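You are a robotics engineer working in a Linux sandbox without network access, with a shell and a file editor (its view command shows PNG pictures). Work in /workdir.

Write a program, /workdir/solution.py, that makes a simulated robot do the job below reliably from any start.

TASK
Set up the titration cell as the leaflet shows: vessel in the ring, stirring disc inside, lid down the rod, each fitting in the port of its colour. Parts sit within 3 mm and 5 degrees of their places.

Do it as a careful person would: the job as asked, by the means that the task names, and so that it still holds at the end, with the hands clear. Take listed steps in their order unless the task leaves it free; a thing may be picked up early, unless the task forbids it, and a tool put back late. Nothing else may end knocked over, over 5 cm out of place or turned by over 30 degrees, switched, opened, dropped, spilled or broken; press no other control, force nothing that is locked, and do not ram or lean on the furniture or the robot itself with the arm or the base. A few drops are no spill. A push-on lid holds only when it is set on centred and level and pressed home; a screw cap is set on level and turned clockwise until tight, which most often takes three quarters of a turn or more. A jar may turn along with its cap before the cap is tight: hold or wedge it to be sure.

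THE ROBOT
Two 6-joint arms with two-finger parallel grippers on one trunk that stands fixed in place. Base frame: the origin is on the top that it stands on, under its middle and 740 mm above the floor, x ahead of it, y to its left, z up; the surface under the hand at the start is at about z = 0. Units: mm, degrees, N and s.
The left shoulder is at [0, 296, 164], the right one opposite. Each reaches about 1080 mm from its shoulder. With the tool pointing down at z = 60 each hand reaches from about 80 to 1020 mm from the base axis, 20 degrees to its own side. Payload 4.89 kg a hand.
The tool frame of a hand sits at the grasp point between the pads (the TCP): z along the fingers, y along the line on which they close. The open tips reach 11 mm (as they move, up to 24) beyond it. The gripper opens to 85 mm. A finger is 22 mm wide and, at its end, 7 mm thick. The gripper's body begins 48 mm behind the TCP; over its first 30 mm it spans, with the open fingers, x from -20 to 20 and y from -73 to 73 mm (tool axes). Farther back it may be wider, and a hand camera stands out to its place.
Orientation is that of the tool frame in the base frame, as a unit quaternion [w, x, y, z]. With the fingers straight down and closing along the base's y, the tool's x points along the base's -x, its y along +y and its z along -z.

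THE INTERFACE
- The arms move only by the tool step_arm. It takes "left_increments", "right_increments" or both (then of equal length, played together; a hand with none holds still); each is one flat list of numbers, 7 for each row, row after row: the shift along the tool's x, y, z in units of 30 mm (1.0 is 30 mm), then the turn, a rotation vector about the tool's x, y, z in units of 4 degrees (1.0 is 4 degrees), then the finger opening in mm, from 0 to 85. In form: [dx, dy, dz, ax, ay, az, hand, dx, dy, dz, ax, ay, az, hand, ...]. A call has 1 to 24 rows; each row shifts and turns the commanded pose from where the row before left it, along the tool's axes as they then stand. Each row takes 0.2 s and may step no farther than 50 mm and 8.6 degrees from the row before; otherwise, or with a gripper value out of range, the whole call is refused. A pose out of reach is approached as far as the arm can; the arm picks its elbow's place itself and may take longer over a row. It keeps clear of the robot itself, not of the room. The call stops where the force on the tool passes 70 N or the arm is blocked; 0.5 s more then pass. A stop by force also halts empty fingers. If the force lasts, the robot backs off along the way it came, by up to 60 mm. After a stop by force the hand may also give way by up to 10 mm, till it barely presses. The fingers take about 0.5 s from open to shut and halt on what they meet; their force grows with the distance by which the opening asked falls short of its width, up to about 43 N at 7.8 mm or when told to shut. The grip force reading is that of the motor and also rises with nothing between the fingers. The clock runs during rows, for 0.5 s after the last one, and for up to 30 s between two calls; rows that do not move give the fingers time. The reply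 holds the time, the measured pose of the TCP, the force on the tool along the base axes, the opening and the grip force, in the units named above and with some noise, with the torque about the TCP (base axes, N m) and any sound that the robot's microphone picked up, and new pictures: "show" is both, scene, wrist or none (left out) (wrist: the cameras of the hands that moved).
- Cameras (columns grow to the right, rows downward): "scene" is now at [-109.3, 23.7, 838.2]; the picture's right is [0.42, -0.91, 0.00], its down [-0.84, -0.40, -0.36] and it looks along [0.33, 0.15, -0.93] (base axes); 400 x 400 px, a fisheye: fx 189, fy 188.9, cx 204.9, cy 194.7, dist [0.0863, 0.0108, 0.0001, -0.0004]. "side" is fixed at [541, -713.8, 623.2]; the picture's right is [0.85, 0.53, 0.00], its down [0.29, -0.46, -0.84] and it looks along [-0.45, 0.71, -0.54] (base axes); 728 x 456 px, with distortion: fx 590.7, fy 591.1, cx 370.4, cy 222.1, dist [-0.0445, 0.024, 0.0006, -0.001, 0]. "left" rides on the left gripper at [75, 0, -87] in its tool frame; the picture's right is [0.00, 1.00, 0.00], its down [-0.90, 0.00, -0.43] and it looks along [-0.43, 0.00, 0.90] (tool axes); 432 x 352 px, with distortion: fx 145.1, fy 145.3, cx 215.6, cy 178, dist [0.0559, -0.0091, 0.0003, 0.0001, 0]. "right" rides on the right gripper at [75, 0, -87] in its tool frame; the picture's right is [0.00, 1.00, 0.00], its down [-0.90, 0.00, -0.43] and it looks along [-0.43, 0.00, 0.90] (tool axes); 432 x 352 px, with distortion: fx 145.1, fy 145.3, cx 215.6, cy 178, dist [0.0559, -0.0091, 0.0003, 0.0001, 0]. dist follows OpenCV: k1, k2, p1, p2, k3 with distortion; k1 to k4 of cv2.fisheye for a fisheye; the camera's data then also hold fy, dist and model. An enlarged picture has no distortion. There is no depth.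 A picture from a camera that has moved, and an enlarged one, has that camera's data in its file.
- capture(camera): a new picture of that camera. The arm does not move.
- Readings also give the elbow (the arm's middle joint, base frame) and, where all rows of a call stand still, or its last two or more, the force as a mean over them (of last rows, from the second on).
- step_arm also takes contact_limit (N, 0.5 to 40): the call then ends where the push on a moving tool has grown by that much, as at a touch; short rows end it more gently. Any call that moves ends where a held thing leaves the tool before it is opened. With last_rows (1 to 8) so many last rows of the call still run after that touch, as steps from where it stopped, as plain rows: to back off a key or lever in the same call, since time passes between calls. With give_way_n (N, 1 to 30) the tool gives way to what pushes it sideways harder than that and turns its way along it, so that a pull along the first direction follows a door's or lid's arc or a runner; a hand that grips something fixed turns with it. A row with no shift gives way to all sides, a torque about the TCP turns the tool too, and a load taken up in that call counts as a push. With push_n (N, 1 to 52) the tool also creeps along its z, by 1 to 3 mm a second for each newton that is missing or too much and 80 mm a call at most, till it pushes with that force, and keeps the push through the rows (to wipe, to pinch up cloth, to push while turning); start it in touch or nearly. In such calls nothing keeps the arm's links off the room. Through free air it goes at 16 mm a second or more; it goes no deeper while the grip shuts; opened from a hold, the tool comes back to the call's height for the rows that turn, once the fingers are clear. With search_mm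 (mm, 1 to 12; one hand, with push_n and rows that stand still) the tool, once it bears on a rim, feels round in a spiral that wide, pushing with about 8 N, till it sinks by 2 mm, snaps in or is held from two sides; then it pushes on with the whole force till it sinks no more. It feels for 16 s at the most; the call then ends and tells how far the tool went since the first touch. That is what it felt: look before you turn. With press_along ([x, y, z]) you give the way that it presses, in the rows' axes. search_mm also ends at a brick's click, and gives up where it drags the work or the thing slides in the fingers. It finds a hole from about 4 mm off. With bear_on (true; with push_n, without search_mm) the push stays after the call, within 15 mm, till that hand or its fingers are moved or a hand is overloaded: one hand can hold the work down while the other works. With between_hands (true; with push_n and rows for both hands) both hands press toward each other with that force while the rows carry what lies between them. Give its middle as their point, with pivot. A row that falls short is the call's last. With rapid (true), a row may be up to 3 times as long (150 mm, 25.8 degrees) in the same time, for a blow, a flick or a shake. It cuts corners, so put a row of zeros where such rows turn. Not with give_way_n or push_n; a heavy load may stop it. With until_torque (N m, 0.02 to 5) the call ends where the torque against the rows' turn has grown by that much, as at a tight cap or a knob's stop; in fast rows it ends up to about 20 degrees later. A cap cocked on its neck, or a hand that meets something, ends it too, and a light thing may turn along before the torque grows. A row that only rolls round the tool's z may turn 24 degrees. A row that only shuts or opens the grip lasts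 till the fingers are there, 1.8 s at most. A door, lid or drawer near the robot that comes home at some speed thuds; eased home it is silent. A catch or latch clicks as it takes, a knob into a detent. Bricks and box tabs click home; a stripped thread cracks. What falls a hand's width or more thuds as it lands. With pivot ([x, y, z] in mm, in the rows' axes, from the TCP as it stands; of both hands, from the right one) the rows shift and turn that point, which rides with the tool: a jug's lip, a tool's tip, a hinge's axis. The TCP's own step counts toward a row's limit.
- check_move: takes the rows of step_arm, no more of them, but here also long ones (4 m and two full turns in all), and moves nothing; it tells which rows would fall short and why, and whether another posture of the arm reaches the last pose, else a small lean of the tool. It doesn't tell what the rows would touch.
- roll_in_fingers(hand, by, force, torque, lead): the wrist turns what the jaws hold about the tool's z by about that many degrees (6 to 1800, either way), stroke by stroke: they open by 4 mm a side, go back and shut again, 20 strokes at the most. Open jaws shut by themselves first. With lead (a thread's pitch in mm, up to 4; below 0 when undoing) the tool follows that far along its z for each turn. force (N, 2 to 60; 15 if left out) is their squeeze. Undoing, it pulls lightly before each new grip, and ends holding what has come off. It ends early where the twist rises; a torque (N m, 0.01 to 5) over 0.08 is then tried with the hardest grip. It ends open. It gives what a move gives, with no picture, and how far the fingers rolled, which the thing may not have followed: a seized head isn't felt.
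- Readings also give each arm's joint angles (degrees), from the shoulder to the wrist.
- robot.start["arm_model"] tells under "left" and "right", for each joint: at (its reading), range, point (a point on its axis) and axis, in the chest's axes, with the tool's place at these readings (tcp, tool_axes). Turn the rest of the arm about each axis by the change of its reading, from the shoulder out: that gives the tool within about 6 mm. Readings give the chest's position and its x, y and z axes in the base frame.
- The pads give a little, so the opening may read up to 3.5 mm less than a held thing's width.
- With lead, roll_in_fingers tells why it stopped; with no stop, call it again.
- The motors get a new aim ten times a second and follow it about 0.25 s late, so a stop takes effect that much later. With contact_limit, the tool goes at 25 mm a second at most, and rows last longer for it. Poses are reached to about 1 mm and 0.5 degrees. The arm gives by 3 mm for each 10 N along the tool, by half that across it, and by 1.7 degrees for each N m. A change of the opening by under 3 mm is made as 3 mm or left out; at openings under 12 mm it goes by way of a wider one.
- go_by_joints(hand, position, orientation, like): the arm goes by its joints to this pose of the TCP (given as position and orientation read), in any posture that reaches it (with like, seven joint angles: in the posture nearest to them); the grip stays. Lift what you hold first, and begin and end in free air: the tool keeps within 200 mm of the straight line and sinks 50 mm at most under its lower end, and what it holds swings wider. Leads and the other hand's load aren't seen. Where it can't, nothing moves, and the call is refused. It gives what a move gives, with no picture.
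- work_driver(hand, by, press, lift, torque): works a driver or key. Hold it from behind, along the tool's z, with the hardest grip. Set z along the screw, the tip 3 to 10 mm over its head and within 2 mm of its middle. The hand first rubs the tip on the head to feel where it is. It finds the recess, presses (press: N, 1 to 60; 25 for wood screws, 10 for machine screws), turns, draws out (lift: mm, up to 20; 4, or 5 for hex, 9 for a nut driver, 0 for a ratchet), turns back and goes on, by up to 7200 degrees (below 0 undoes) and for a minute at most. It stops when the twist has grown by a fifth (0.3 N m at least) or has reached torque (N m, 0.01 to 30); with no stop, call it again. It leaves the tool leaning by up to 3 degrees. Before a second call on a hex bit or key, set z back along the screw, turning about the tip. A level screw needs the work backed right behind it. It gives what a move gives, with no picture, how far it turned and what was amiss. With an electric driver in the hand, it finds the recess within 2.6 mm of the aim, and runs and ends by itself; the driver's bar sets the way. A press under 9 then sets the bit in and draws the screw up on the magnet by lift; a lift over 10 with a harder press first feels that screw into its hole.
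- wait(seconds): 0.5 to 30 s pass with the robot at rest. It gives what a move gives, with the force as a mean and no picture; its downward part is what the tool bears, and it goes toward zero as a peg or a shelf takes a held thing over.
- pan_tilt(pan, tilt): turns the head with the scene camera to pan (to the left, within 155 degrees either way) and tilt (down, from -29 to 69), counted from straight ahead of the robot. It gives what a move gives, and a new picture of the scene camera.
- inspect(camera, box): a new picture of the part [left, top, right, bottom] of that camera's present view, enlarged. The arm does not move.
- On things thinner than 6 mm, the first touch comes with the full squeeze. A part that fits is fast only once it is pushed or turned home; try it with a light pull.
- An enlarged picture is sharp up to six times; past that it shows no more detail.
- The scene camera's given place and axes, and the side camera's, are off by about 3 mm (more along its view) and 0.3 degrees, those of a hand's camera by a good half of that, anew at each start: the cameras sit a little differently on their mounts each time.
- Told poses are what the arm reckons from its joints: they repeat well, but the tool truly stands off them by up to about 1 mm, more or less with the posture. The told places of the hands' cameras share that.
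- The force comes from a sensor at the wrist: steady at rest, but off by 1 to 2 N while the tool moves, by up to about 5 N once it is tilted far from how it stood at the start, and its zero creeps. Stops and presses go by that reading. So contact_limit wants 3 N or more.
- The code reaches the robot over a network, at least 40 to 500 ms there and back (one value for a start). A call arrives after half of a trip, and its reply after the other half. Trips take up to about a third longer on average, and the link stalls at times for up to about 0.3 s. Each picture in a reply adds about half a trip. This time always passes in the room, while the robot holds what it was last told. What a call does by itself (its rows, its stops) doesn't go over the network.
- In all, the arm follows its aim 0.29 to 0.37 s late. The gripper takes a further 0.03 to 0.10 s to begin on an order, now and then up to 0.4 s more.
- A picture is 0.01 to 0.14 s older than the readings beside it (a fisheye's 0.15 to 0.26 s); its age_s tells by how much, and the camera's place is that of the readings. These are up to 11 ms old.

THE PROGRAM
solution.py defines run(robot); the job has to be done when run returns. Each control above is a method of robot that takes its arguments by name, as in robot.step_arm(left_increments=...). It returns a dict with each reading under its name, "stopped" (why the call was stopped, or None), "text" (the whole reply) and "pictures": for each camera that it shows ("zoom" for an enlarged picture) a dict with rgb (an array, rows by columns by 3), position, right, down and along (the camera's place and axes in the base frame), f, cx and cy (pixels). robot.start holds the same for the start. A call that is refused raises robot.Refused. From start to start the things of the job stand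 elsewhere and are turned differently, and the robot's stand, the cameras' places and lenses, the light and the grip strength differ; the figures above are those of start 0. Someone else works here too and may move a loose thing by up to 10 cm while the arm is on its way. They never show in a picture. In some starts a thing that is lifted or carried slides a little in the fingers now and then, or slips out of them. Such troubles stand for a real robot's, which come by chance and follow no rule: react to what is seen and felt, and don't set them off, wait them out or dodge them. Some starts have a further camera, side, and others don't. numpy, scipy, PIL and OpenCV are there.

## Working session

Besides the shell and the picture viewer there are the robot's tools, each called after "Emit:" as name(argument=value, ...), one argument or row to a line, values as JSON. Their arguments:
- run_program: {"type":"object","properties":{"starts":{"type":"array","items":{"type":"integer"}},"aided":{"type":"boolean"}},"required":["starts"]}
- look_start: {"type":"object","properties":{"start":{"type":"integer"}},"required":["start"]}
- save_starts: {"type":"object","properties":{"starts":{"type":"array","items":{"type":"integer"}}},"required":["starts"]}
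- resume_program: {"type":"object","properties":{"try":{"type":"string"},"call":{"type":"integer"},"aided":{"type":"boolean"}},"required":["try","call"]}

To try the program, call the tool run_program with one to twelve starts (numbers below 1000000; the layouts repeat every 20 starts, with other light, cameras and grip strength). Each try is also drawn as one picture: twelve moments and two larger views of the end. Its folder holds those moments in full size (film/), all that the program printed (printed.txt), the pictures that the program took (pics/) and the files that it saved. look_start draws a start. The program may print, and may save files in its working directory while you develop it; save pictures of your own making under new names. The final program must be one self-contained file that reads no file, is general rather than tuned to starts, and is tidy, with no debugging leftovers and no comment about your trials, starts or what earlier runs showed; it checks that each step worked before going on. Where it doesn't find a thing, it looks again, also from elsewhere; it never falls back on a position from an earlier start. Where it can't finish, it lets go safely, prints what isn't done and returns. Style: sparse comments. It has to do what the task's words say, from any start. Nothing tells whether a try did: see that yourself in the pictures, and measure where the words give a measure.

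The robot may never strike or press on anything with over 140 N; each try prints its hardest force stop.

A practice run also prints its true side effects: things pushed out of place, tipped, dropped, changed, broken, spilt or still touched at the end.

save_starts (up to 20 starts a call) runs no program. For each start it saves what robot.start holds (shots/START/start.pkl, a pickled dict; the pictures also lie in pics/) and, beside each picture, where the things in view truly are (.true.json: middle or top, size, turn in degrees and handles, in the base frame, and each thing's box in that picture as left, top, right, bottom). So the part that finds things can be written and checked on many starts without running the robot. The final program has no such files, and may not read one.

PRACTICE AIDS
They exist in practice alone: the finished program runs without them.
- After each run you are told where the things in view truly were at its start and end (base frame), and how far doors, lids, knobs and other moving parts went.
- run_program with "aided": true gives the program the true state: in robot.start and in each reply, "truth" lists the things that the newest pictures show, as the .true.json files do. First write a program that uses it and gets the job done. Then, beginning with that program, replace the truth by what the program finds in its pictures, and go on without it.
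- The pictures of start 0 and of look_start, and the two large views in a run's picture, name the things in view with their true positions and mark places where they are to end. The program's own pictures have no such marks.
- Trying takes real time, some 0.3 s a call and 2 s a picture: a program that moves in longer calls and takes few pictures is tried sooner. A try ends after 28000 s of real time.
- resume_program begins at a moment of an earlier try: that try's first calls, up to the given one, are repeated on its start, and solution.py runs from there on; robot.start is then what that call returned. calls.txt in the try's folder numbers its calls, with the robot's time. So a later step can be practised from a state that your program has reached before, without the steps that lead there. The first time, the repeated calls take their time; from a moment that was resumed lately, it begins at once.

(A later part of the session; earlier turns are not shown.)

```bash
cd /workdir && cat src/e_job.py
```

```text
# --------------------------------------------------------------------- job

SEEN = 0.4          # the grade from which a fit counts as a sighting
HIGH = 330          # the hand's height for looking round, well over the leaflet
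STANDOFF = 45
TOUCH = 5
STEEPEST = 24       # the most that the vessel is tipped
RACK_BELOW = np.vstack([circle(22, z, 12) for z in range(-70, -5, 12)])
LEANS = (0, 5, -5, 10, -10, 20, -20, 30, -30, 40, -40, 45, -45)
DISC_ATTITUDES = [spin(a) @ pitch(tilt) @ rise(-5)
                  for tilt, step in ((0, 360), (18, 60), (36, 30), (54, 24), (72, 20), (90, 20))
                  for a in range(0, 360, step)]


def resting_poses(part, fallen):
    """The ways a part may stand, or else lie, as poses about the origin."""
    if part is LID:
        return [rise(20 if fallen else 26) @ spin(a) @ pose((0, ROD, 0)) for a in range(0, 360, 15)]
    if fallen:
        return [spin(a) @ rise(part.width / 2 + 2) @ pitch(90) @ rise(-part.shape.middle[2])
                for a in range(0, 360, 20)]
    return [rise(RACK_TOP if part in FITTINGS else 6)]


def in_rack(part, T):
    return part in FITTINGS and tilt_of(T) < 20


def visible_shape(part, T):
    if part is DISC:
        return part.shaded
    return part.socketed if in_rack(part, T) else part.shape


def spread_of(part, T):
    """How far a rough sighting may be off."""
    return (3, 3, 1, 1, 1, 0) if in_rack(part, T) else (4, 4, 4, 8, 8, 6)


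def fit_disc(middle, views):
    """Tries every attitude; a tilt has to fit clearly better than lying flat."""
    shape = DISC.shaded
    guesses = [pose(middle) @ T for T in DISC_ATTITUDES]
    T, value = best_fit(shape, guesses, views, (2, 2, 3, 5, 5, 5))
    flat = fit(shape, pose(apply(T, shape.middle) - shape.middle), views, (2, 2, 3, 0, 0, 0))
    return flat if flat[1] > value - 0.05 else (T, value)


def settled(part, T):
    """T without what the fit cannot tell: a slight tilt, and a round part's turn."""
    middle, axis = apply(T, part.shape.middle), T[:3, 2]
    if part is DISC and axis[2] < 0:
        axis = -axis
    tilt = angle_between(UP, axis)
    if tilt < 4:
        tilt = 0
    heading = heading_of(T) if part is LID else 0
    return pose(middle, unit(np.cross(UP, axis)) * tilt) @ spin(heading) @ pose(-part.shape.middle)


def ways_to_hold(part, tilt):
    """Poses of the part in the tool frame, each with a cost."""
    if part is LID:
        turns = {side + off: abs(off) / 10 + (side == 90)
                 for side in (90, 270) for off in (0, 15, -15, 30, -30)}
    else:
        turns = dict.fromkeys(range(0, 360, 15), 0)
    steep = part is DISC and tilt > 0
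    for turn, cost in turns.items():
        for lean in LEANS + ((60, -60, 75, -75, 90, -90) if steep else ()):
            for shift in (0, 5, -5) if part is DISC else (0,):
                yield (pose((shift, 0, 0)) @ inv(part.hold(turn, lean)),
                       cost + min(abs(lean), 45) / 8 + abs(shift) / 5)


def lean_of(held):
    """How far the disc leans in the fingers, whichever face is up."""
    return wrap(2 * np.degrees(np.arctan2(held[0, 2], held[2, 2]))) / 2


def askew(part, held):
    """Whether this is the disc, held so that the fingers would not fit into the vessel."""
    return part is DISC and (abs(lean_of(held)) > 6 or abs(apply(held, DISC.shape.middle)[0]) > 2.5)


def tipping(way, angle):
    """Tips the vessel about the disc's level, so that its floor slopes down this way."""
    return rise(9) @ pose(turn=angle * unit(np.cross(UP, way))) @ rise(-9)


def disc_on(floor, shape, views):
    """Where the disc lies flat on the vessel's floor, relative to its middle, or None."""
    guesses = [floor] + [floor @ pose(place) for place in circle(11, 0, 6)]
    T, value = best_fit(shape, guesses, views, (4, 4, 1, 0, 0, 0))
    return inv(floor) @ T if value > SEEN else None


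def kept_off(tool, openings, floor, tray):
    """The tool's pose, raised until the fingers clear the floor and the tray."""
    tool = rise(max(0, floor + 2 - min(lowest_of_hand(tool, gap) for gap in openings))) @ tool
    while min(clearance(tool, gap, tray) for gap in openings) < 1.5:
        tool = rise(1) @ tool
    return tool


class Job:
    """Keeps what is known of the scene: the cell's pose, and sightings of the loose parts."""

    def __init__(self, robot):
        self.left, self.right = Arm(robot, 'left'), Arm(robot, 'right')
        self.refused = robot.Refused
        self.active, self.ready = None, []
        self.cell, self.seated = None, []
        self.sightings, self.homes, self.blocked = {}, {}, []
        self.disc_inside, self.coaxings, self.faults = False, 0, []
        self.ceiling = ROD_TOP + 15

    # ------------------------------------------------------------ moving

    def above(self, arm, T):
        """T, raised until hand and load pass over everything on the table."""
        return rise(max(0, self.ceiling - arm.lowest(T))) @ T

    def travel(self, arm, goal):
        lifted = self.above(arm, arm.aim)
        if lifted[2, 3] > arm.aim[2, 3] + 2:
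            arm.go(lifted, 25)
        goal = self.above(arm, goal)
        tightest = max(arm.path(arm.aim, goal, 30), key=lambda T: norm(arm.eased(T) - T))
        if norm(arm.eased(tightest) - tightest) > 10:
            arm.go(self.above(arm, arm.eased(tightest)))
        arm.go(goal)

    def approach(self, arm, goal):
        self.travel(arm, goal)
        if arm.go(goal, 5, TOUCH):
            raise Trouble('something is in the way')

    def park(self, arm):
        self.travel(arm, pose((540, 385 * arm.sign, 450)) @ DOWN)

    def use(self, arm):
        """Gives the table to this arm; the first time, it calibrates and looks over its side."""
        if self.active is not arm:
            self.park(self.right if arm is self.left else self.left)
            self.active = arm
        if arm not in self.ready:
            self.travel(arm, pose((330, 130 * arm.sign, HIGH)) @ DOWN)
            table = np.median(arm.picture(circle(240, 0, 12, 290, 130 * arm.sign))['rgb'], (0, 1))
            arm.white = (table / table.mean()).astype(np.float32)
            self.calibrate(arm)
            self.take_stock(arm)
            self.ready.append(arm)
        return arm

    # ------------------------------------------------------------ seeing

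    def survey(self, arm, lanes, x=330):
        arm.swing_limit, views = BLIND_SWING, []
        for y in lanes:
            self.travel(arm, arm.eased(pose((x, y * arm.sign, HIGH)) @ DOWN))
            views.append(View(arm.picture(circle(240, 0, 12, x - 40, y * arm.sign)), arm))
        return views

    def look(self, arm, shape, T, roll=0, back=0, aside=80, height=HIGH):
        """Two enlarged views of a thing, from either side."""
        over = arm.upright((*apply(T, shape.middle)[:2], height), roll)
        stations = [over @ pose((-back, side, 0)) for side in (aside, -aside)]
        shift = max((arm.eased(S)[:3, 3] - S[:3, 3] for S in stations), key=norm)
        views = []
        for station in stations:
            self.travel(arm, arm.eased(pose(shift) @ station))
            views.append(arm.view(shape, T))
        return views

    def cell_shape(self, painted=False):
        """What shows best of the cell: the stand, or once it is on, the lid."""
        shapes = [part.shape.shifted(part.seat[:3, 3]) for part in self.seated if part is not DISC]
        shapes = shapes[1:] if LID in self.seated else [STAND] + shapes
        return Shape(sum((s.walls for s in shapes), []), sum((s.rings for s in shapes), []),
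                     shapes[0].paint if painted else [], shapes[0].middle)

    def cell_guesses(self, arm):
        """Where to look for the cell: where last seen, then wherever a survey shows it."""
        if self.cell is not None:
            yield self.cell
        shape = self.cell_shape(painted=True)
        rests = [spin(a) for a in range(0, 360, 20)]
        for x in (330, 300, 220, 430):
            views = self.survey(arm, (140, 0, -140) if x == 330 else (210, 80, -50, -180), x)
            found = [(None, 0)]
            for T in candidates(shape, rests, views, lambda places: 1, keep=4):
                seen = showing(views, apply(T, shape.middle))
                T = fit(shape, T, seen, (3, 3, 2, 0, 0, 8))[0]
                found.append(fit(shape, best_heading(shape, T, seen), seen, (1, 1, 2, 0, 0, 3)))
            T, value = max(found, key=lambda f: f[1])
            if value > SEEN:
                yield pose((*T[:2, 3], 0)) @ spin(heading_of(T))
        raise Trouble('the stand is not to be found')

    def find_cell(self, arm, roll=0, back=55, aside=60, hiders=()):
        shape = self.cell_shape().behind(hiders)
        for guess in self.cell_guesses(arm):
            views = self.look(arm, shape, guess, roll, back, aside, height=0)
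            T, value = fit(shape, guess, views, (3, 3, 0, 0, 0, 3))
            grades = [grade(shape, T, [view]) for view in views if view.shows(shape, T)]
            if value > SEEN and min(grades, default=value) > 0.8 * SEEN:
                self.cell = T
                return views

    def calibrate(self, arm):
        """Finds how the camera sits on the hand, from views all round the cell."""
        shape = self.cell_shape()
        for guess in self.cell_guesses(arm):
            views = []
            for roll, height in ((-135, 200), (-45, 250), (45, 200), (135, 250)):
                self.travel(arm, arm.upright(guess[:3, 3] + height * UP, roll))
                views.append(arm.view(shape, guess))
            fits = [fit(shape, guess, [view], (5, 5, 4, 0, 0, 3))[0] for view in views]
            place = np.mean([T[:3, 3] for T in fits], 0) * (1, 1, 0)
            turn = np.median([heading_of(inv(guess) @ T) for T in fits])
            shift = np.mean([(place - T[:3, 3]) @ view.camera[:3, :3]
                             for T, view in zip(fits, views)], 0)
            for view in views:
                view.camera = view.camera @ pose(shift)
            T = refine(shape, pose(place) @ spin(heading_of(guess) + turn), views, pose(place),
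                       (3, 3, 0, 0, 0, 3), mount=(2, 2, 2, 0.3, 0.3, 0.3))
            if min(grade(shape, T, [view]) for view in views) > SEEN:
                self.cell, arm.correction = T, inv(views[0].told) @ views[0].camera
                return

    def scan(self, part, views, fallen):
        """The likeliest poses of a loose part in the views of a survey."""
        def allowed(places):
            return norm(places[:, :2] - self.cell[:2, 3], axis=1) > 50

        if part is DISC:
            return [pose(place) @ rise(-5) for place in bright_spots(views, 11, 4 * fallen)[:4]]
        rests = resting_poses(part, fallen)
        shape = visible_shape(part, rests[0])
        found = [fit(shape, T, showing(views, apply(T, shape.middle)), spread_of(part, T))
                 for T in candidates(shape, rests, views, allowed)]
        poses = []
        for T, value in sorted(found, key=lambda f: -f[1]):
            if value > 0.1 and all(norm(apply(T, shape.middle) - apply(U, shape.middle)) > 15
                                   for U in poses):
                poses.append(T)
        return poses[:2]

    def take_stock(self, arm):
        """Surveys the arm's own side for the loose parts that belong there."""
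        views = self.survey(arm, (-10, 110, 230, 350))
        for part in PARTS:
            if part not in self.seated and self.arm_for(part) is arm:
                self.sightings[part] = self.scan(part, views, fallen=False)
        return views

    def arm_for(self, part, y=0):
        """The arm on the part's usual side, unless it lies well over on the other."""
        return self.left if y > (100 if part in FITTINGS else -100) else self.right

    def part_guesses(self, part):
        """Where to look for a part: where last seen, then in ever wider surveys."""
        usual = self.arm_for(part)
        if usual not in self.ready:
            self.use(usual)
        yield from self.sightings[part]
        views = self.take_stock(self.use(usual))
        yield from self.sightings[part]
        yield from self.scan(part, views, fallen=True)
        across = (460, 320, 190, 60, -70, -200)
        other = self.left if usual is self.right else self.right
        for arm, x, lanes in ((usual, 260, across), (usual, 430, across), (other, 330, across[:4])):
            views = self.survey(self.use(arm), lanes, x)
            for fallen in (False, True):
                yield from self.scan(part, views, fallen)
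        raise Trouble('it is not to be found')

    def locate(self, part):
        """Finds a loose part, with the arm that is to take it."""
        for guess in self.part_guesses(part):
            shape = visible_shape(part, guess)
            middle = apply(guess, shape.middle)
            arm = self.use(self.arm_for(part, middle[1]))
            arm.mind(self.obstacles([]))
            views = self.look(arm, shape, guess)
            if part is DISC:
                T, value = fit_disc(middle, views)
            else:
                T, value = fit(shape, guess, views, spread_of(part, guess))
            if value > (0.55 if part is DISC else SEEN):
                self.sightings[part] = [settled(part, T)]
                return arm, views

    def sight_load(self, arm):
        """Measures how the part sits in the fingers, in case it has slid."""
        part = arm.part
        views = [arm.view(part.shaded, arm.tool @ arm.held)]
        T = arm.tool @ arm.held
        frame = T @ rise(part.pinch) @ spin(np.degrees(np.arctan2(-arm.held[1, 0], arm.held[1, 1])))
        tilt, turn = 0 if part is DISC else 6, 4 if part is LID else 0
        best = fit(part.shaded, T, views, (0.4, 0, 0.4, 0, 0.3, 0), frame)[1]
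        # One view tells little about depth, so a freer fit has to be clearly better.
        for across, margin in ((0.3, 0.05 if part is LID else 0.12), (3, 0.15)):
            slid, value = fit(part.shaded, T, views, (across, 0, 4, 0, tilt, turn), frame)
            if value > max(best + margin, SEEN):
                best, arm.held = value, inv(arm.tool) @ slid

    def offset_from_seat(self, arm, part):
        """Where the part is seen, relative to its seat; None if it is not seen there."""
        own = part.shape.shifted(part.seat[:3, 3])
        back, aside = (75, 22) if part is DISC else (55, 60)
        roll = np.clip(arm.roll_at(arm.aim), -120, 120)
        views = self.find_cell(arm, roll, back, aside, own.walls)
        seat = self.cell @ part.seat
        if part is DISC:
            return disc_on(seat, DISC.shape, views)
        others = self.cell_shape().shifted(-part.seat[:3, 3]).walls
        shape = (part.socketed if part in FITTINGS else part.shape).behind(others)
        T, value = best_fit(shape, [seat, seat @ rise(9)], views, (2, 2, 4, 2, 2, 2))
        return inv(seat) @ T if value > SEEN else None

    # ---------------------------------------------------------- planning
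< truncated lines 324-341 >
...cramp = nearest - norm(arm.wrist_offset(tool))
        if roll > ROLL_LIMIT or tilt > 52 or cramp > 25 or arm.swing_at(tool) > arm.swing_limit:
            return np.inf
        return roll / 100 + tilt / 40 + max(0, cramp + 5) / 4

    def seat_pose(self, part, held, turn):
        """The tool's pose with the part at its seat, or as near as the finger tips allow."""
        tool = self.cell @ part.seat @ rise(part.drop) @ spin(turn) @ inv(held)
        floor = LID_TOP + 1 if part in FITTINGS else 0
        return rise(max(0, floor - lowest_of_hand(tool, part.width))) @ tool

    def seat_turns(self, arm, part, held):
        """The turns about the seat's axis that leave the hand room, best first."""
        points = self.obstacles([part, VESSEL, LID], apply(self.cell, part.seat[:3, 3]))
        opening, options = part.width + part.slack, []
        for turn in [0] if part is LID else range(0, 360, 15):
            tool = self.seat_pose(part, held, turn)
            room = min(clearance(rise(up) @ tool, opening, points) for up in (0, 20))
            cost = self.strain(arm, tool) + max(0, 8 - room)
            if room > 0.5 and np.isfinite(cost):
                options.append((cost, turn))
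        return [turn for _, turn in sorted(options)]

    def plan_grasp(self, arm, part, tray):
        T = self.sightings[part][0]
        skin = apply(T, part.shape.skin)
        points = np.vstack([self.obstacles([part], T[:3, 3]), skin])
        floor = T[2, 3] if in_rack(part, T) else max(skin[:, 2].min(), 0)
        options = []
        for held, cost in ways_to_hold(part, tilt_of(T)):
            tool = T @ inv(held)
            if np.isinf(self.strain(arm, tool)):
                continue
            tool = kept_off(tool, (part.width, part.gape), floor, tray)
            tool = tool @ pose((0, (inv(tool) @ T)[1, 3], 0))
            held = inv(tool) @ T
            bite = part.bite(held)
            room = min(clearance(tool @ rise(-back), part.gape, points) for back in (0, 20, 40))
            if bite > 3 and room > 1:
                cost += self.strain(arm, tool) + 0.8 * max(0, 7 - bite) + max(0, 7 - room)
                options.append((cost + 12 * askew(part, held), tool))
        for _, tool in sorted(options, key=lambda option: option[0])[:60]:
            before = tool @ rise(-STANDOFF)
            if part is DISC or self.seat_turns(arm, part, inv(tool) @ T):
                if arm.reaches(self.above(arm, before), before, tool):
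                    return tool
        raise Trouble('there is no way to take hold of it')

    def plan_tipping(self, arm):
        """A hold on the seated vessel that lets the camera look in, and a lift to tip it freely."""
        seat = self.cell @ VESSEL.seat
        points = self.obstacles([VESSEL], seat[:3, 3])
        options = []
        for turn, lift in itertools.product(range(0, 360, 15), (32, 52, 72)):
            hold = VESSEL.hold(turn, 25)
            tools = [seat @ hold @ rise(-back) for back in (STANDOFF, 20, 0)]
            tipped = [rise(lift) @ seat @ tipping(way, STEEPEST) @ hold for way in circle(1, 0, 8)]
            room = min([clearance(T, VESSEL.gape, points) for T in tools]
                       + [clearance(T, VESSEL.width, points) for T in tipped])
            cost = max(self.strain(arm, T) for T in tools + tipped) + lift / 40
            if room > 5 and np.isfinite(cost):
                options.append((cost, lift, tools, tipped))
        for _, lift, tools, tipped in sorted(options, key=lambda option: option[0]):
            if arm.reaches(self.above(arm, tools[0]), *tools, *tipped):
                return tools[-1], lift
        raise Trouble('there is no way to tip the vessel')

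    # ---------------------------------------------------------- handling

    def pick(self, part):
        arm, views = self.locate(part)
        T = self.sightings[part][0]
        tool = self.plan_grasp(arm, part, on_tray(T[:3, 3], 60, 3, views))
        shape, held = visible_shape(part, T), inv(tool) @ T
        arm.grip = part.gape
        self.approach(arm, tool @ rise(-STANDOFF))
        view = arm.view(shape, T)
        if fit(shape, T, [view], (1.5, 1.5, 1, 2, 2, 1))[1] < 0.8 * SEEN:
            raise Trouble('it has been moved')
        T = fit(shape, T, views + [view], (1, 1, 1, 0, 0, 0))[0]
        if arm.go(T @ inv(held), 4, TOUCH):
            tips = [(0, y * (part.gape / 2 + 4), finger_reach(part.gape)) for y in (-1, 1)]
            arm.go(arm.tool @ rise(-1.5), touch=TOUCH)
            if part.bite(inv(arm.tool) @ T) < 3:
                self.blocked.append(apply(arm.tool, tips))
                arm.go(arm.aim @ rise(-STANDOFF), 10)
                raise Trouble('a finger met something')
        self.sightings[part] = []
        arm.take(part, T)
        self.sightings[part], self.blocked = [T], []
        self.homes.setdefault(part, T)
        arm.go(rise(part.entry + 8 if in_rack(part, T) else 25) @ arm.aim, 10)

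    def set_down(self, arm, goal):
        """Lowers the hand to about the goal, till it or its load bears, and lets go."""
        part = arm.part
        self.approach(arm, rise(12) @ goal)
        arm.go(rise(-10) @ goal, 2, TOUCH)
        arm.go(rise(0.5) @ arm.tool)
        self.sightings[part] = [arm.tool @ arm.held]
        arm.release(part.gape)
        arm.go(arm.aim @ rise(-STANDOFF), 10)

    def free_spot(self, arm):
        """A bare place on the tray from which the disc can be taken with the fingers upright."""
        home = self.homes[VESSEL][:3, 3]
        views = self.survey(arm, arm.sign * home[1] - np.array([120, 0]))
        spots, points = on_tray(home, 200, 10, views, margin=28), self.obstacles([DISC])
        arm.mind(points)
        if not len(spots):
            raise Trouble('there is no room to lay it flat')
        room = norm(spots[:, None, :2] - points[:, :2], axis=2).min(1)
        cramp = np.maximum(0, 265 - norm(spots[:, :2] - arm.foot, axis=1))
        return spots[np.argmax(np.minimum(room, 80) - 3 * cramp)]

    def lay_flat(self, arm):
        """Lays a disc that is held askew on the tray, to be taken afresh."""
        spot, lean = self.free_spot(arm), lean_of(arm.held)
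        points = self.obstacles([DISC], spot)
        options = []
        for heading in range(0, 360, 15):
            tool = spin(heading) @ DOWN @ pitch(-np.clip(lean, -42, 42))
            tool = pose((*spot[:2] - apply(tool @ arm.held, DISC.shape.middle)[:2], 0)) @ tool
            tool = rise(spot[2] - arm.lowest(tool)) @ tool
            room = min(clearance(rise(up) @ tool, DISC.gape, points) for up in (0, 25, 50))
            cost = self.strain(arm, tool) + max(0, 15 - room)
            if room > 1 and np.isfinite(cost):
                options.append((cost, tool))
        for _, tool in sorted(options, key=lambda option: option[0]):
            if arm.reaches(self.above(arm, tool), tool):
                return self.set_down(arm, tool)
        raise Trouble('there is no room to lay it flat')

    def lower(self, arm, part, goal):
        """Lowers the part until it bears; tells how far it stayed above its seat."""
        if part is DISC:
            arm.go(goal, 2, TOUCH)
        elif arm.go(rise(1.5) @ goal, 2, 14):
            if part is PLUG:
                arm.press(25)
        elif not arm.go(rise(-7) @ goal, 1, 4):
            raise Trouble('its seat is not under it')
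        return arm.tool[2, 3] - goal[2, 3]

    def insert(self, arm, part):
        self.travel(arm, arm.upright(arm.aim[:3, 3], np.clip(arm.roll_at(arm.aim), -150, 150)))
        self.sight_load(arm)
        if askew(part, arm.held):
            return self.lay_flat(arm)
        turns = self.seat_turns(arm, part, arm.held)
        roll = arm.roll_at(self.seat_pose(part, arm.held, turns[0])) if turns else 0
        self.find_cell(arm, np.clip(roll, -135, 135))
        for turn in self.seat_turns(arm, part, arm.held):
            goal = self.seat_pose(part, arm.held, turn)
            if arm.reaches(self.above(arm, goal), goal):
                break
        else:
            self.put_back(arm)
            raise Trouble('it could not be brought to its seat as it was held')
        hover = rise(part.entry - part.drop + 7)
        self.approach(arm, hover @ goal)
        self.sight_load(arm)
        shape = self.cell_shape()
        view = arm.view(shape, self.cell)
        if view.shows(shape, self.cell):
            if fit(shape, self.cell, [view], (1.5, 1.5, 0, 0, 0, 1))[1] < 0.7 * SEEN:
                raise Trouble('the stand has been moved')
            self.cell = fit(shape, self.cell, [view], (0.6, 0.6, 0, 0, 0, 0.3))[0]
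        goal = self.seat_pose(part, arm.held, turn)
        arm.go(hover @ goal, 2, TOUCH)
        self.seat_load(arm, goal)

    def seat_load(self, arm, goal):
        """Lowers the load into its seat, feeling for it if need be, and lets go."""
        part = arm.part
        near_enough = {DISC: 10, PLUG: 7}.get(part, 4)
        if self.lower(arm, part, goal) > near_enough:
            if part is DISC:
                raise Trouble('the fingers met the vessel')
            arm.press(8, search=4)
            goal[:2, 3] = arm.tool[:2, 3]
            if self.lower(arm, part, goal) > near_enough:
                raise Trouble('it does not go into its seat')
        self.ceiling = max(self.ceiling, part.seat[2, 3] + part.top + 15)
        arm.release(part.width + part.slack)
        if part is DISC:
            self.shed_disc(arm)
            self.disc_inside = True
        arm.go(arm.aim @ rise(-35), 8)

    def shed_disc(self, arm):
        """Draws the fingers in from the vessel's wall, and feels that the disc has left them."""
        for _ in range(4):
            arm.set_grip(15)
            if arm.opening < 18:
                return
            arm.go(rise(7) @ arm.aim, 4)
            arm.set_grip(DISC.width + DISC.slack)

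    def centre_disc(self, arm):
        """Lifts the vessel, coaxes the disc to the middle of its floor, and sets it back."""
        tool, lift = self.plan_tipping(arm)
        arm.grip = VESSEL.gape
        self.approach(arm, tool @ rise(-STANDOFF))
        if arm.go(tool, 4, TOUCH):
            raise Trouble('a finger met the vessel')
        arm.take(VESSEL, self.cell @ VESSEL.seat)
        self.seated.remove(VESSEL)
        arm.go(rise(lift) @ arm.aim, 10)
        self.coax_disc(arm)
        self.sight_load(arm)
        goal = self.cell @ VESSEL.seat @ inv(arm.held)
        arm.go(rise(VESSEL.entry + 7) @ goal, 4, TOUCH)
        self.seat_load(arm, goal)

    def coax_disc(self, arm):
        """Tips the vessel in short pulses, each steeper or flatter as the last one's slide tells."""
        level, angle, last = arm.aim @ arm.held, 15, None
        for count in range(30):
            vessel = arm.tool @ arm.held
            view = View(arm.picture(apply(vessel, circle(32, 14, 12))), arm)
            view.load = None
            offset = disc_on(vessel @ inv(VESSEL.seat) @ DISC.seat, DISC.shaded, [view])
            if offset is None:
                # Standing on its edge, it topples when it is made to run against the wall.
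                arm.rock(level @ tipping(spin(137 * count)[:3, 0], STEEPEST) @ inv(arm.held), 3)
                last = None
                continue
            place = offset[:2, 3]
            if norm(place) < 1:
                return
            slide = 2 if last is None else np.clip((last - place) @ unit(last), 0, 5)
            angle = np.clip(angle + min(0.85 * norm(place), 3) - slide, 10, STEEPEST)
            arm.rock(level @ tipping((*-place, 0), angle) @ inv(arm.held))
            last = place

    def put_back(self, arm):
        self.set_down(arm, self.sightings[arm.part][0] @ inv(arm.held))

    def press_home(self, arm, part, height):
        """Presses on the top of a fitting with the shut fingers."""
        top = apply(self.cell @ part.seat, (part.top + finger_reach(0)) * UP)
        points = self.obstacles([part, VESSEL, LID], top)
        tools = [arm.upright(top, roll) for roll in range(-150, 151, 15)]
        tool = max(tools, key=lambda T: min(clearance(T, 0, points), 12) - self.strain(arm, T))
        arm.grip = 0.0
        self.approach(arm, rise(height + 8) @ tool)
        arm.go(rise(-5) @ tool, 2, TOUCH)
        arm.press(45 if part is PLUG else 20)
        arm.go(rise(30) @ arm.aim, 10)
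        arm.set_grip(60)

    def confirm(self, arm, part, offset):
        """Whether the part is in its seat; a fitting that stands proud is pressed home."""
        centred = norm(offset[:2, 3]) < 3.5 and tilt_of(offset) < 6
        if centred and part in FITTINGS and (part is PLUG or offset[2, 3] > 2):
            self.press_home(arm, part, offset[2, 3])
            offset = self.offset_from_seat(arm, part)
            if offset is None or offset[2, 3] > 3:
                raise Trouble('it does not go home')
        self.sightings[part] = [self.cell @ part.seat @ offset]
        return centred and offset[2, 3] < 3

    def settle_disc(self, arm, offset):
        """The disc falls the last of its way and may bounce aside; then it is brought back."""
        if offset is None or norm(offset[:2, 3]) > 2.2:
            self.coaxings += 1
            if self.coaxings <= 3:
                return self.centre_disc(arm)
            self.faults.append('centring the stirring disc')
        self.seated.append(DISC)

    def advance(self, arm, part):
        """Does whichever stage is due for this part."""
        if arm.part:
            return self.insert(arm, part)
        offset = self.offset_from_seat(arm, part) if part in self.homes else None
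        if part is DISC and (offset is not None or self.disc_inside):
            self.settle_disc(arm, offset)
        elif offset is not None and self.confirm(arm, part, offset):
            self.seated.append(part)
        else:
            self.disc_inside = False
            self.pick(part)

    def assemble(self):
        for arm in (self.left, self.right):
            arm.go(rise(max(0, HIGH - arm.aim[2, 3])) @ arm.aim)
        self.use(self.left)
        stages = dict.fromkeys(PARTS, 0)
        while len(self.seated) < len(PARTS) and max(stages.values()) < 20:
            part = PARTS[len(self.seated)]
            stages[part] += 1
            try:
                self.advance(self.active, part)
            except (Trouble, self.refused) as trouble:
                print(f'{part.name}: {trouble}')

    def withdraw(self, arm):
        if arm.part:
            self.put_back(arm)
        self.park(arm)


def run(robot):
    job = Job(robot)
    for stage in (job.assemble, lambda: job.withdraw(job.left), lambda: job.withdraw(job.right)):
        try:
            stage()
        except (Trouble, robot.Refused) as trouble:
            print(trouble)
    missing = job.faults + [part.name for part in PARTS if part not in job.seated]
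    print('Not done: ' + ', '.join(missing) if missing else 'The cell is set up.')
```

```bash
cd /workdir && sed -n 320,345p src/e_job.py; cat src/a_head.py src/d_arm.py
```

```text
        T, value = best_fit(shape, [seat, seat @ rise(9)], views, (2, 2, 4, 2, 2, 2))
        return inv(seat) @ T if value > SEEN else None

    # ---------------------------------------------------------- planning

    def obstacles(self, without, near=None):
        clouds = [apply(self.cell, np.vstack([STAND_BASE, STAND.skin]))] + self.blocked
        clouds += [apply(T, RACK_BELOW) for part, T in self.homes.items() if in_rack(part, T)]
        for part in PARTS:
            if part in self.seated and part not in without:
                clouds.append(apply(self.cell @ part.seat, part.shape.skin))
            elif part not in without:
                clouds += [apply(T, part.shape.skin) for T in self.sightings.get(part, [])[:1]]
        points = np.vstack(clouds)
        return points if near is None else points[norm(points - near, axis=1) < 200]

    def strain(self, arm, tool):
        """A cost for an awkward posture; infinite for one that the arm cannot take."""
        roll, tilt = abs(arm.roll_at(tool)), angle_between(tool[:3, 2], -UP)
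        wrist_height = apply(tool, (0, 0, -242))[2]
        nearest = np.interp(wrist_height, (272, 317, 442), (252, 228, 195))
        cramp = nearest - norm(arm.wrist_offset(tool))
        if roll > ROLL_LIMIT or tilt > 52 or cramp > 25 or arm.swing_at(tool) > arm.swing_limit:
            return np.inf
        return roll / 100 + tilt / 40 + max(0, cramp + 5) / 4

"""Sets up the titration cell: vessel, stirring disc, lid and the four fittings.

Things are found by matching outlines and colours of simple models in the hand
cameras' pictures. Poses are 4 x 4 matrices in the base frame; mm and degrees.
"""
import itertools

import cv2
import numpy as np
from numpy.linalg import inv, norm
from scipy.spatial.transform import Rotation

UP = np.array([0.0, 0.0, 1.0])


class Trouble(Exception):
    """A step did not go as planned; it may be tried again."""


# ---------------------------------------------------------------- geometry

def pose(place=(0, 0, 0), turn=(0, 0, 0)):
    T = np.eye(4)
    T[:3, :3] = Rotation.from_rotvec(np.array(turn, float), degrees=True).as_matrix()
    T[:3, 3] = place
    return T


def turn_of(T):
    return Rotation.from_matrix(T[:3, :3]).as_rotvec(degrees=True)


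def spin(angle):
    return pose(turn=(0, 0, angle))


def pitch(angle):
    return pose(turn=(0, angle, 0))


def rise(height):
    return pose((0, 0, height))


def apply(T, points):
    return np.asarray(points, float) @ T[:3, :3].T + T[:3, 3]


def unit(v):
    return v / np.maximum(norm(v, axis=-1, keepdims=True), 1e-9)


def angle_between(a, b):
    return np.degrees(np.arctan2(norm(np.cross(a, b)), np.dot(a, b)))


def tilt_of(T):
    return angle_between(T[:3, 2], UP)


def heading_of(T):
    return np.degrees(np.arctan2(T[1, 0] - T[0, 1], T[0, 0] + T[1, 1]))


def wrap(angle):
    return (angle + 180) % 360 - 180


def grid(xs, ys, z):
    x, y = np.meshgrid(xs, ys)
    return np.dstack([x, y, np.full(x.shape, z)])


def circle(radius, z, count, x=0.0, y=0.0):
    a = (np.arange(count) + 0.5) * 2 * np.pi / count
    return np.c_[x + radius * np.cos(a), y + radius * np.sin(a), np.full(count, z)]


# -------------------------------------------------------------------- arms

DOWN = pitch(180)
ROLL_LIMIT = 160
YIELD_PER_NEWTON = 0.3
LENS_PLACE = (75, 0, -87)
WRIST_ASIDE = 133
FAR_SHOULDER = (30, -340)   # where the parked right arm is in the left one's way
BLIND_SWING = 12    # how far outward an arm may turn without knowing what stands by its foot
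FINEST = 4          # pixels to the mm; the models are not finer than that


def clearance(tool, opening, points):
    """The least distance between the hand and the points."""
    low, high = hand_boxes(opening).transpose(1, 0, 2)
    local = apply(inv(tool), points)[:, None]
    outside = np.maximum(low - local, local - high)
    return (norm(np.maximum(outside, 0), axis=2) + np.minimum(outside.max(2), 0)).min(initial=99)


def lowest_of_hand(tool, opening):
    return tool[2, 3] + (hand_boxes(opening) * tool[2, :3]).min(1).sum(1).min()


class Arm:
    """An arm with its gripper and camera. aim is the pose commanded, tool the one measured.

    While it holds a part, held is that part's pose in the tool frame.
    """

    def __init__(self, robot, side):
        self.robot, self.side = robot, side
        self.sign = 1 if side == 'left' else -1
        self.foot = np.array(robot.start['arm_model'][side]['point'][0][:2])
        self.read(robot.start)
        self.aim, self.grip = self.tool, 85.0
        self.lens = robot.start['pictures'][side]
        self.mount = inv(self.tool) @ camera_pose(self.lens)
        self.correction, self.white = np.eye(4), np.ones(3, np.float32)
        self.offsets, self.swing_limit = [], BLIND_SWING
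        self.part = self.held = None

    def read(self, reply):
        w, x, y, z = reply[self.side + '_orientation']
        self.tool = pose(reply[self.side + '_position'],
                         Rotation.from_quat([x, y, z, w]).as_rotvec(degrees=True))
        self.opening = reply[self.side + '_opening']
        self.force = np.array(reply[self.side + '_wrist_force'])

    def wrist_offset(self, T):
        return apply(T, (0, 0, -242))[:2] - self.foot

    def swing_at(self, T):
        """How far the arm is turned outward on its foot with the tool at T."""
        x, y = self.wrist_offset(T)
        aside = np.arcsin(min(1, WRIST_ASIDE / np.hypot(x, y)))
        return np.degrees(self.sign * np.arctan2(y, x) + aside)

    def roll_at(self, T):
        """The last joint's angle with the tool at T."""
        axis = np.cross(T[:3, 2], spin(self.sign * self.swing_at(T))[:3, 1])
        return np.degrees(np.arctan2(-self.sign * axis @ T[:3, 1], -axis @ T[:3, 0]))

    def mind(self, points):
        """Limits the swing so that the shoulder, which juts out inward, stays off the points."""
        x, y = (points[:, :2] - self.foot).T
        girth = np.sqrt(80 ** 2 - np.clip(164 - points[:, 2], 0, 80) ** 2)
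        away = np.maximum(np.hypot(x, y), 81)
        limits = 90 + np.degrees(self.sign * np.arctan2(y, x) - np.arcsin(girth / away))
        in_sweep = (girth > 0) & (away < np.hypot(220, girth))
        self.swing_limit = max(BLIND_SWING, limits[in_sweep].min(initial=90) - 2)

    def eased(self, T):
        """T, shifted as far as it takes to keep off both shoulders and within the swing's limit."""
        apart = T[:2, 3] - np.multiply(FAR_SHOULDER, (1, self.sign))
        T = pose((*unit(apart) * max(0, 250 - norm(apart)), 0)) @ T
        inward = -self.sign * spin(self.sign * self.swing_limit)[:2, 1]
        offset = self.wrist_offset(T)
        wrist = offset + inward * max(0, WRIST_ASIDE - inward @ offset)
        return pose((*wrist * max(1, 220 / norm(wrist)) - offset, 0)) @ T

    def upright(self, place, roll):
        """Fingers down at about this place, with the last joint at about this angle."""
        T = self.eased(pose(place) @ DOWN)
        return T @ spin(self.sign * (self.roll_at(T) - roll))

    def path(self, start, goal, pace, turn_pace=8.3):
        """Poses along a straight line, rolling the way round that the last joint allows."""
        shift = goal[:3, 3] - start[:3, 3]
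        swing = unit(np.cross(start[:3, 2], goal[:3, 2])) * angle_between(start[:3, 2], goal[:3, 2])

        def on_the_way(share, twist):
            T = pose(turn=share * swing) @ start @ spin(share * twist)
            T[:3, 3] = start[:3, 3] + share * shift
            return T

        unrolled = on_the_way(1, 0)
        twist = heading_of(inv(unrolled) @ goal)
        roll = self.roll_at(start)
        roll += wrap(self.roll_at(unrolled) - roll) - self.sign * twist
        if abs(roll) > 180:
            twist += 360 * self.sign * np.sign(roll)
        count = 1 + int(max(norm(shift) / pace, np.hypot(twist, norm(swing)) / turn_pace))
        return [on_the_way(i / count, twist) for i in range(count + 1)]

    def rows(self, start, goal, *paces):
        poses = self.path(start, goal, *paces)
        steps = [inv(a) @ b for a, b in zip(poses, poses[1:])]
        return [[*step[:3, 3] / 30, *turn_of(step) / 4, self.grip] for step in steps]

    def increments(self, rows):
        return {self.side + '_increments': [float(value) for row in rows for value in row]}

    def play(self, rows, **options):
        for first in range(0, len(rows), 24):
            reply = self.robot.step_arm(**self.increments(rows[first:first + 24]), **options)
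            self.read(reply)
            if reply['stopped']:
                break
        return reply['stopped']

    def rest(self, count):
        return [[0] * 6 + [self.grip]] * count

    def reaches(self, *poses):
        path = (self.aim,) + poses
        rows = [row for a, b in zip(path, path[1:]) for row in self.rows(a, b, 200, 60)]
        return 'every row is in reach' in self.robot.check_move(**self.increments(rows))['text']

    def go(self, goal, pace=40, touch=None):
        """Moves to the goal. With touch (N) it stops at a contact, and tells whether it did."""
        options = {'contact_limit': touch} if touch else {}
        for _ in range(2):
            stopped = self.play(self.rows(self.aim, goal, pace) + self.rest(1), **options)
            miss = inv(goal) @ self.tool
            arrived = not stopped and norm(miss[:3, 3]) < 4 and norm(turn_of(miss)) < 3
            loaded = not stopped and norm(self.force) > 6
            if loaded:
                self.aim = goal
            elif arrived:
                self.aim = goal @ pose(0.3 * miss[:3, 3], 0.3 * turn_of(miss))
            else:
                self.aim = self.tool
            self.check_load()
            if arrived or (touch and (stopped or loaded)):
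                return not arrived
            if stopped or loaded:
                break
        raise Trouble(f'the {self.side} arm did not get where it was going')

    def rock(self, far, dwell=0):
        """Swings to the pose far in three rows, and straight back."""
        paces = 50, norm(turn_of(inv(self.aim) @ far)) / 2.5
        there, back = self.rows(self.aim, far, *paces), self.rows(far, self.aim, *paces)
        if self.play(there + self.rest(dwell) + back + self.rest(2)):
            self.aim = self.tool
            self.check_load()
            raise Trouble(f'the {self.side} arm was stopped')

    def press(self, force, search=None):
        """Pushes straight down, feeling round for a hole if asked to, and eases off again."""
        options = {'search_mm': search} if search else {}
        self.play(self.rest(5), push_n=force, press_along=(-self.tool[2, :3]).tolist(), **options)
        self.aim = self.tool
        if not search:
            self.aim = rise(-YIELD_PER_NEWTON * force) @ self.tool
            self.go(self.tool)
        self.check_load()

        self.grip = float(opening)
        self.play(self.rest(2))

    def take(self, part, T):
        self.set_grip(part.width + 5)
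        held = inv(self.tool) @ T
        held[1, 3] = 0
        self.set_grip(0)
        if abs(self.opening - part.width + 0.7) > 3:
            self.set_grip(part.gape)
            raise Trouble('the fingers did not close on it')
        self.part, self.held = part, held

    def release(self, opening):
        self.part = self.held = None
        self.set_grip(opening)

    def check_load(self):
        if self.part and self.opening < self.part.width - 5:
            self.release(self.part.gape)
            raise Trouble('it slipped out of the fingers')

    def lowest(self, T):
        """The height of the lowest point of hand and load with the tool at T."""
        load = apply(T @ self.held, self.part.shape.skin)[:, 2] if self.part else []
        return min([lowest_of_hand(T, 0), *load])

    def picture(self, points):
        """An enlarged picture that shows these points."""
        lens = self.lens
        c = apply(inv(self.tool @ self.mount), points)
        rays = np.clip(c / np.maximum(c[:, 2:], 1.0), -1.5, 1.5)
        rays[:, 2] = 1
        matrix = np.array([[lens['f'], 0, lens['cx']], [0, lens['f'], lens['cy']], [0, 0, 1]])
        uv = cv2.projectPoints(rays, np.zeros(3), np.zeros(3), matrix, lens['dist'])[0][:, 0]
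        size = np.array(lens['rgb'].shape[1::-1])
        zoom = min(6, FINEST * c[:, 2].mean() / lens['f'])
        margin = np.maximum(10, (size / zoom - np.ptp(uv, axis=0)) / 2)
        low = np.clip(uv.min(0) - margin, 0, size - 40)
        high = np.clip(uv.max(0) + margin, low + 40, size)
        box = [int(value) for value in (*low, *high)]
        picture = self.robot.inspect(camera=self.side, box=box)['pictures']['zoom']
        # The told places of camera and tool differ by a steady offset; the tool's counts.
        self.offsets.append(picture['position'] - apply(self.tool, LENS_PLACE))
        return dict(picture, position=picture['position'] - np.median(self.offsets, 0))

    def view(self, shape, T):
        return View(self.picture(apply(T, shape.skin)), self)
```

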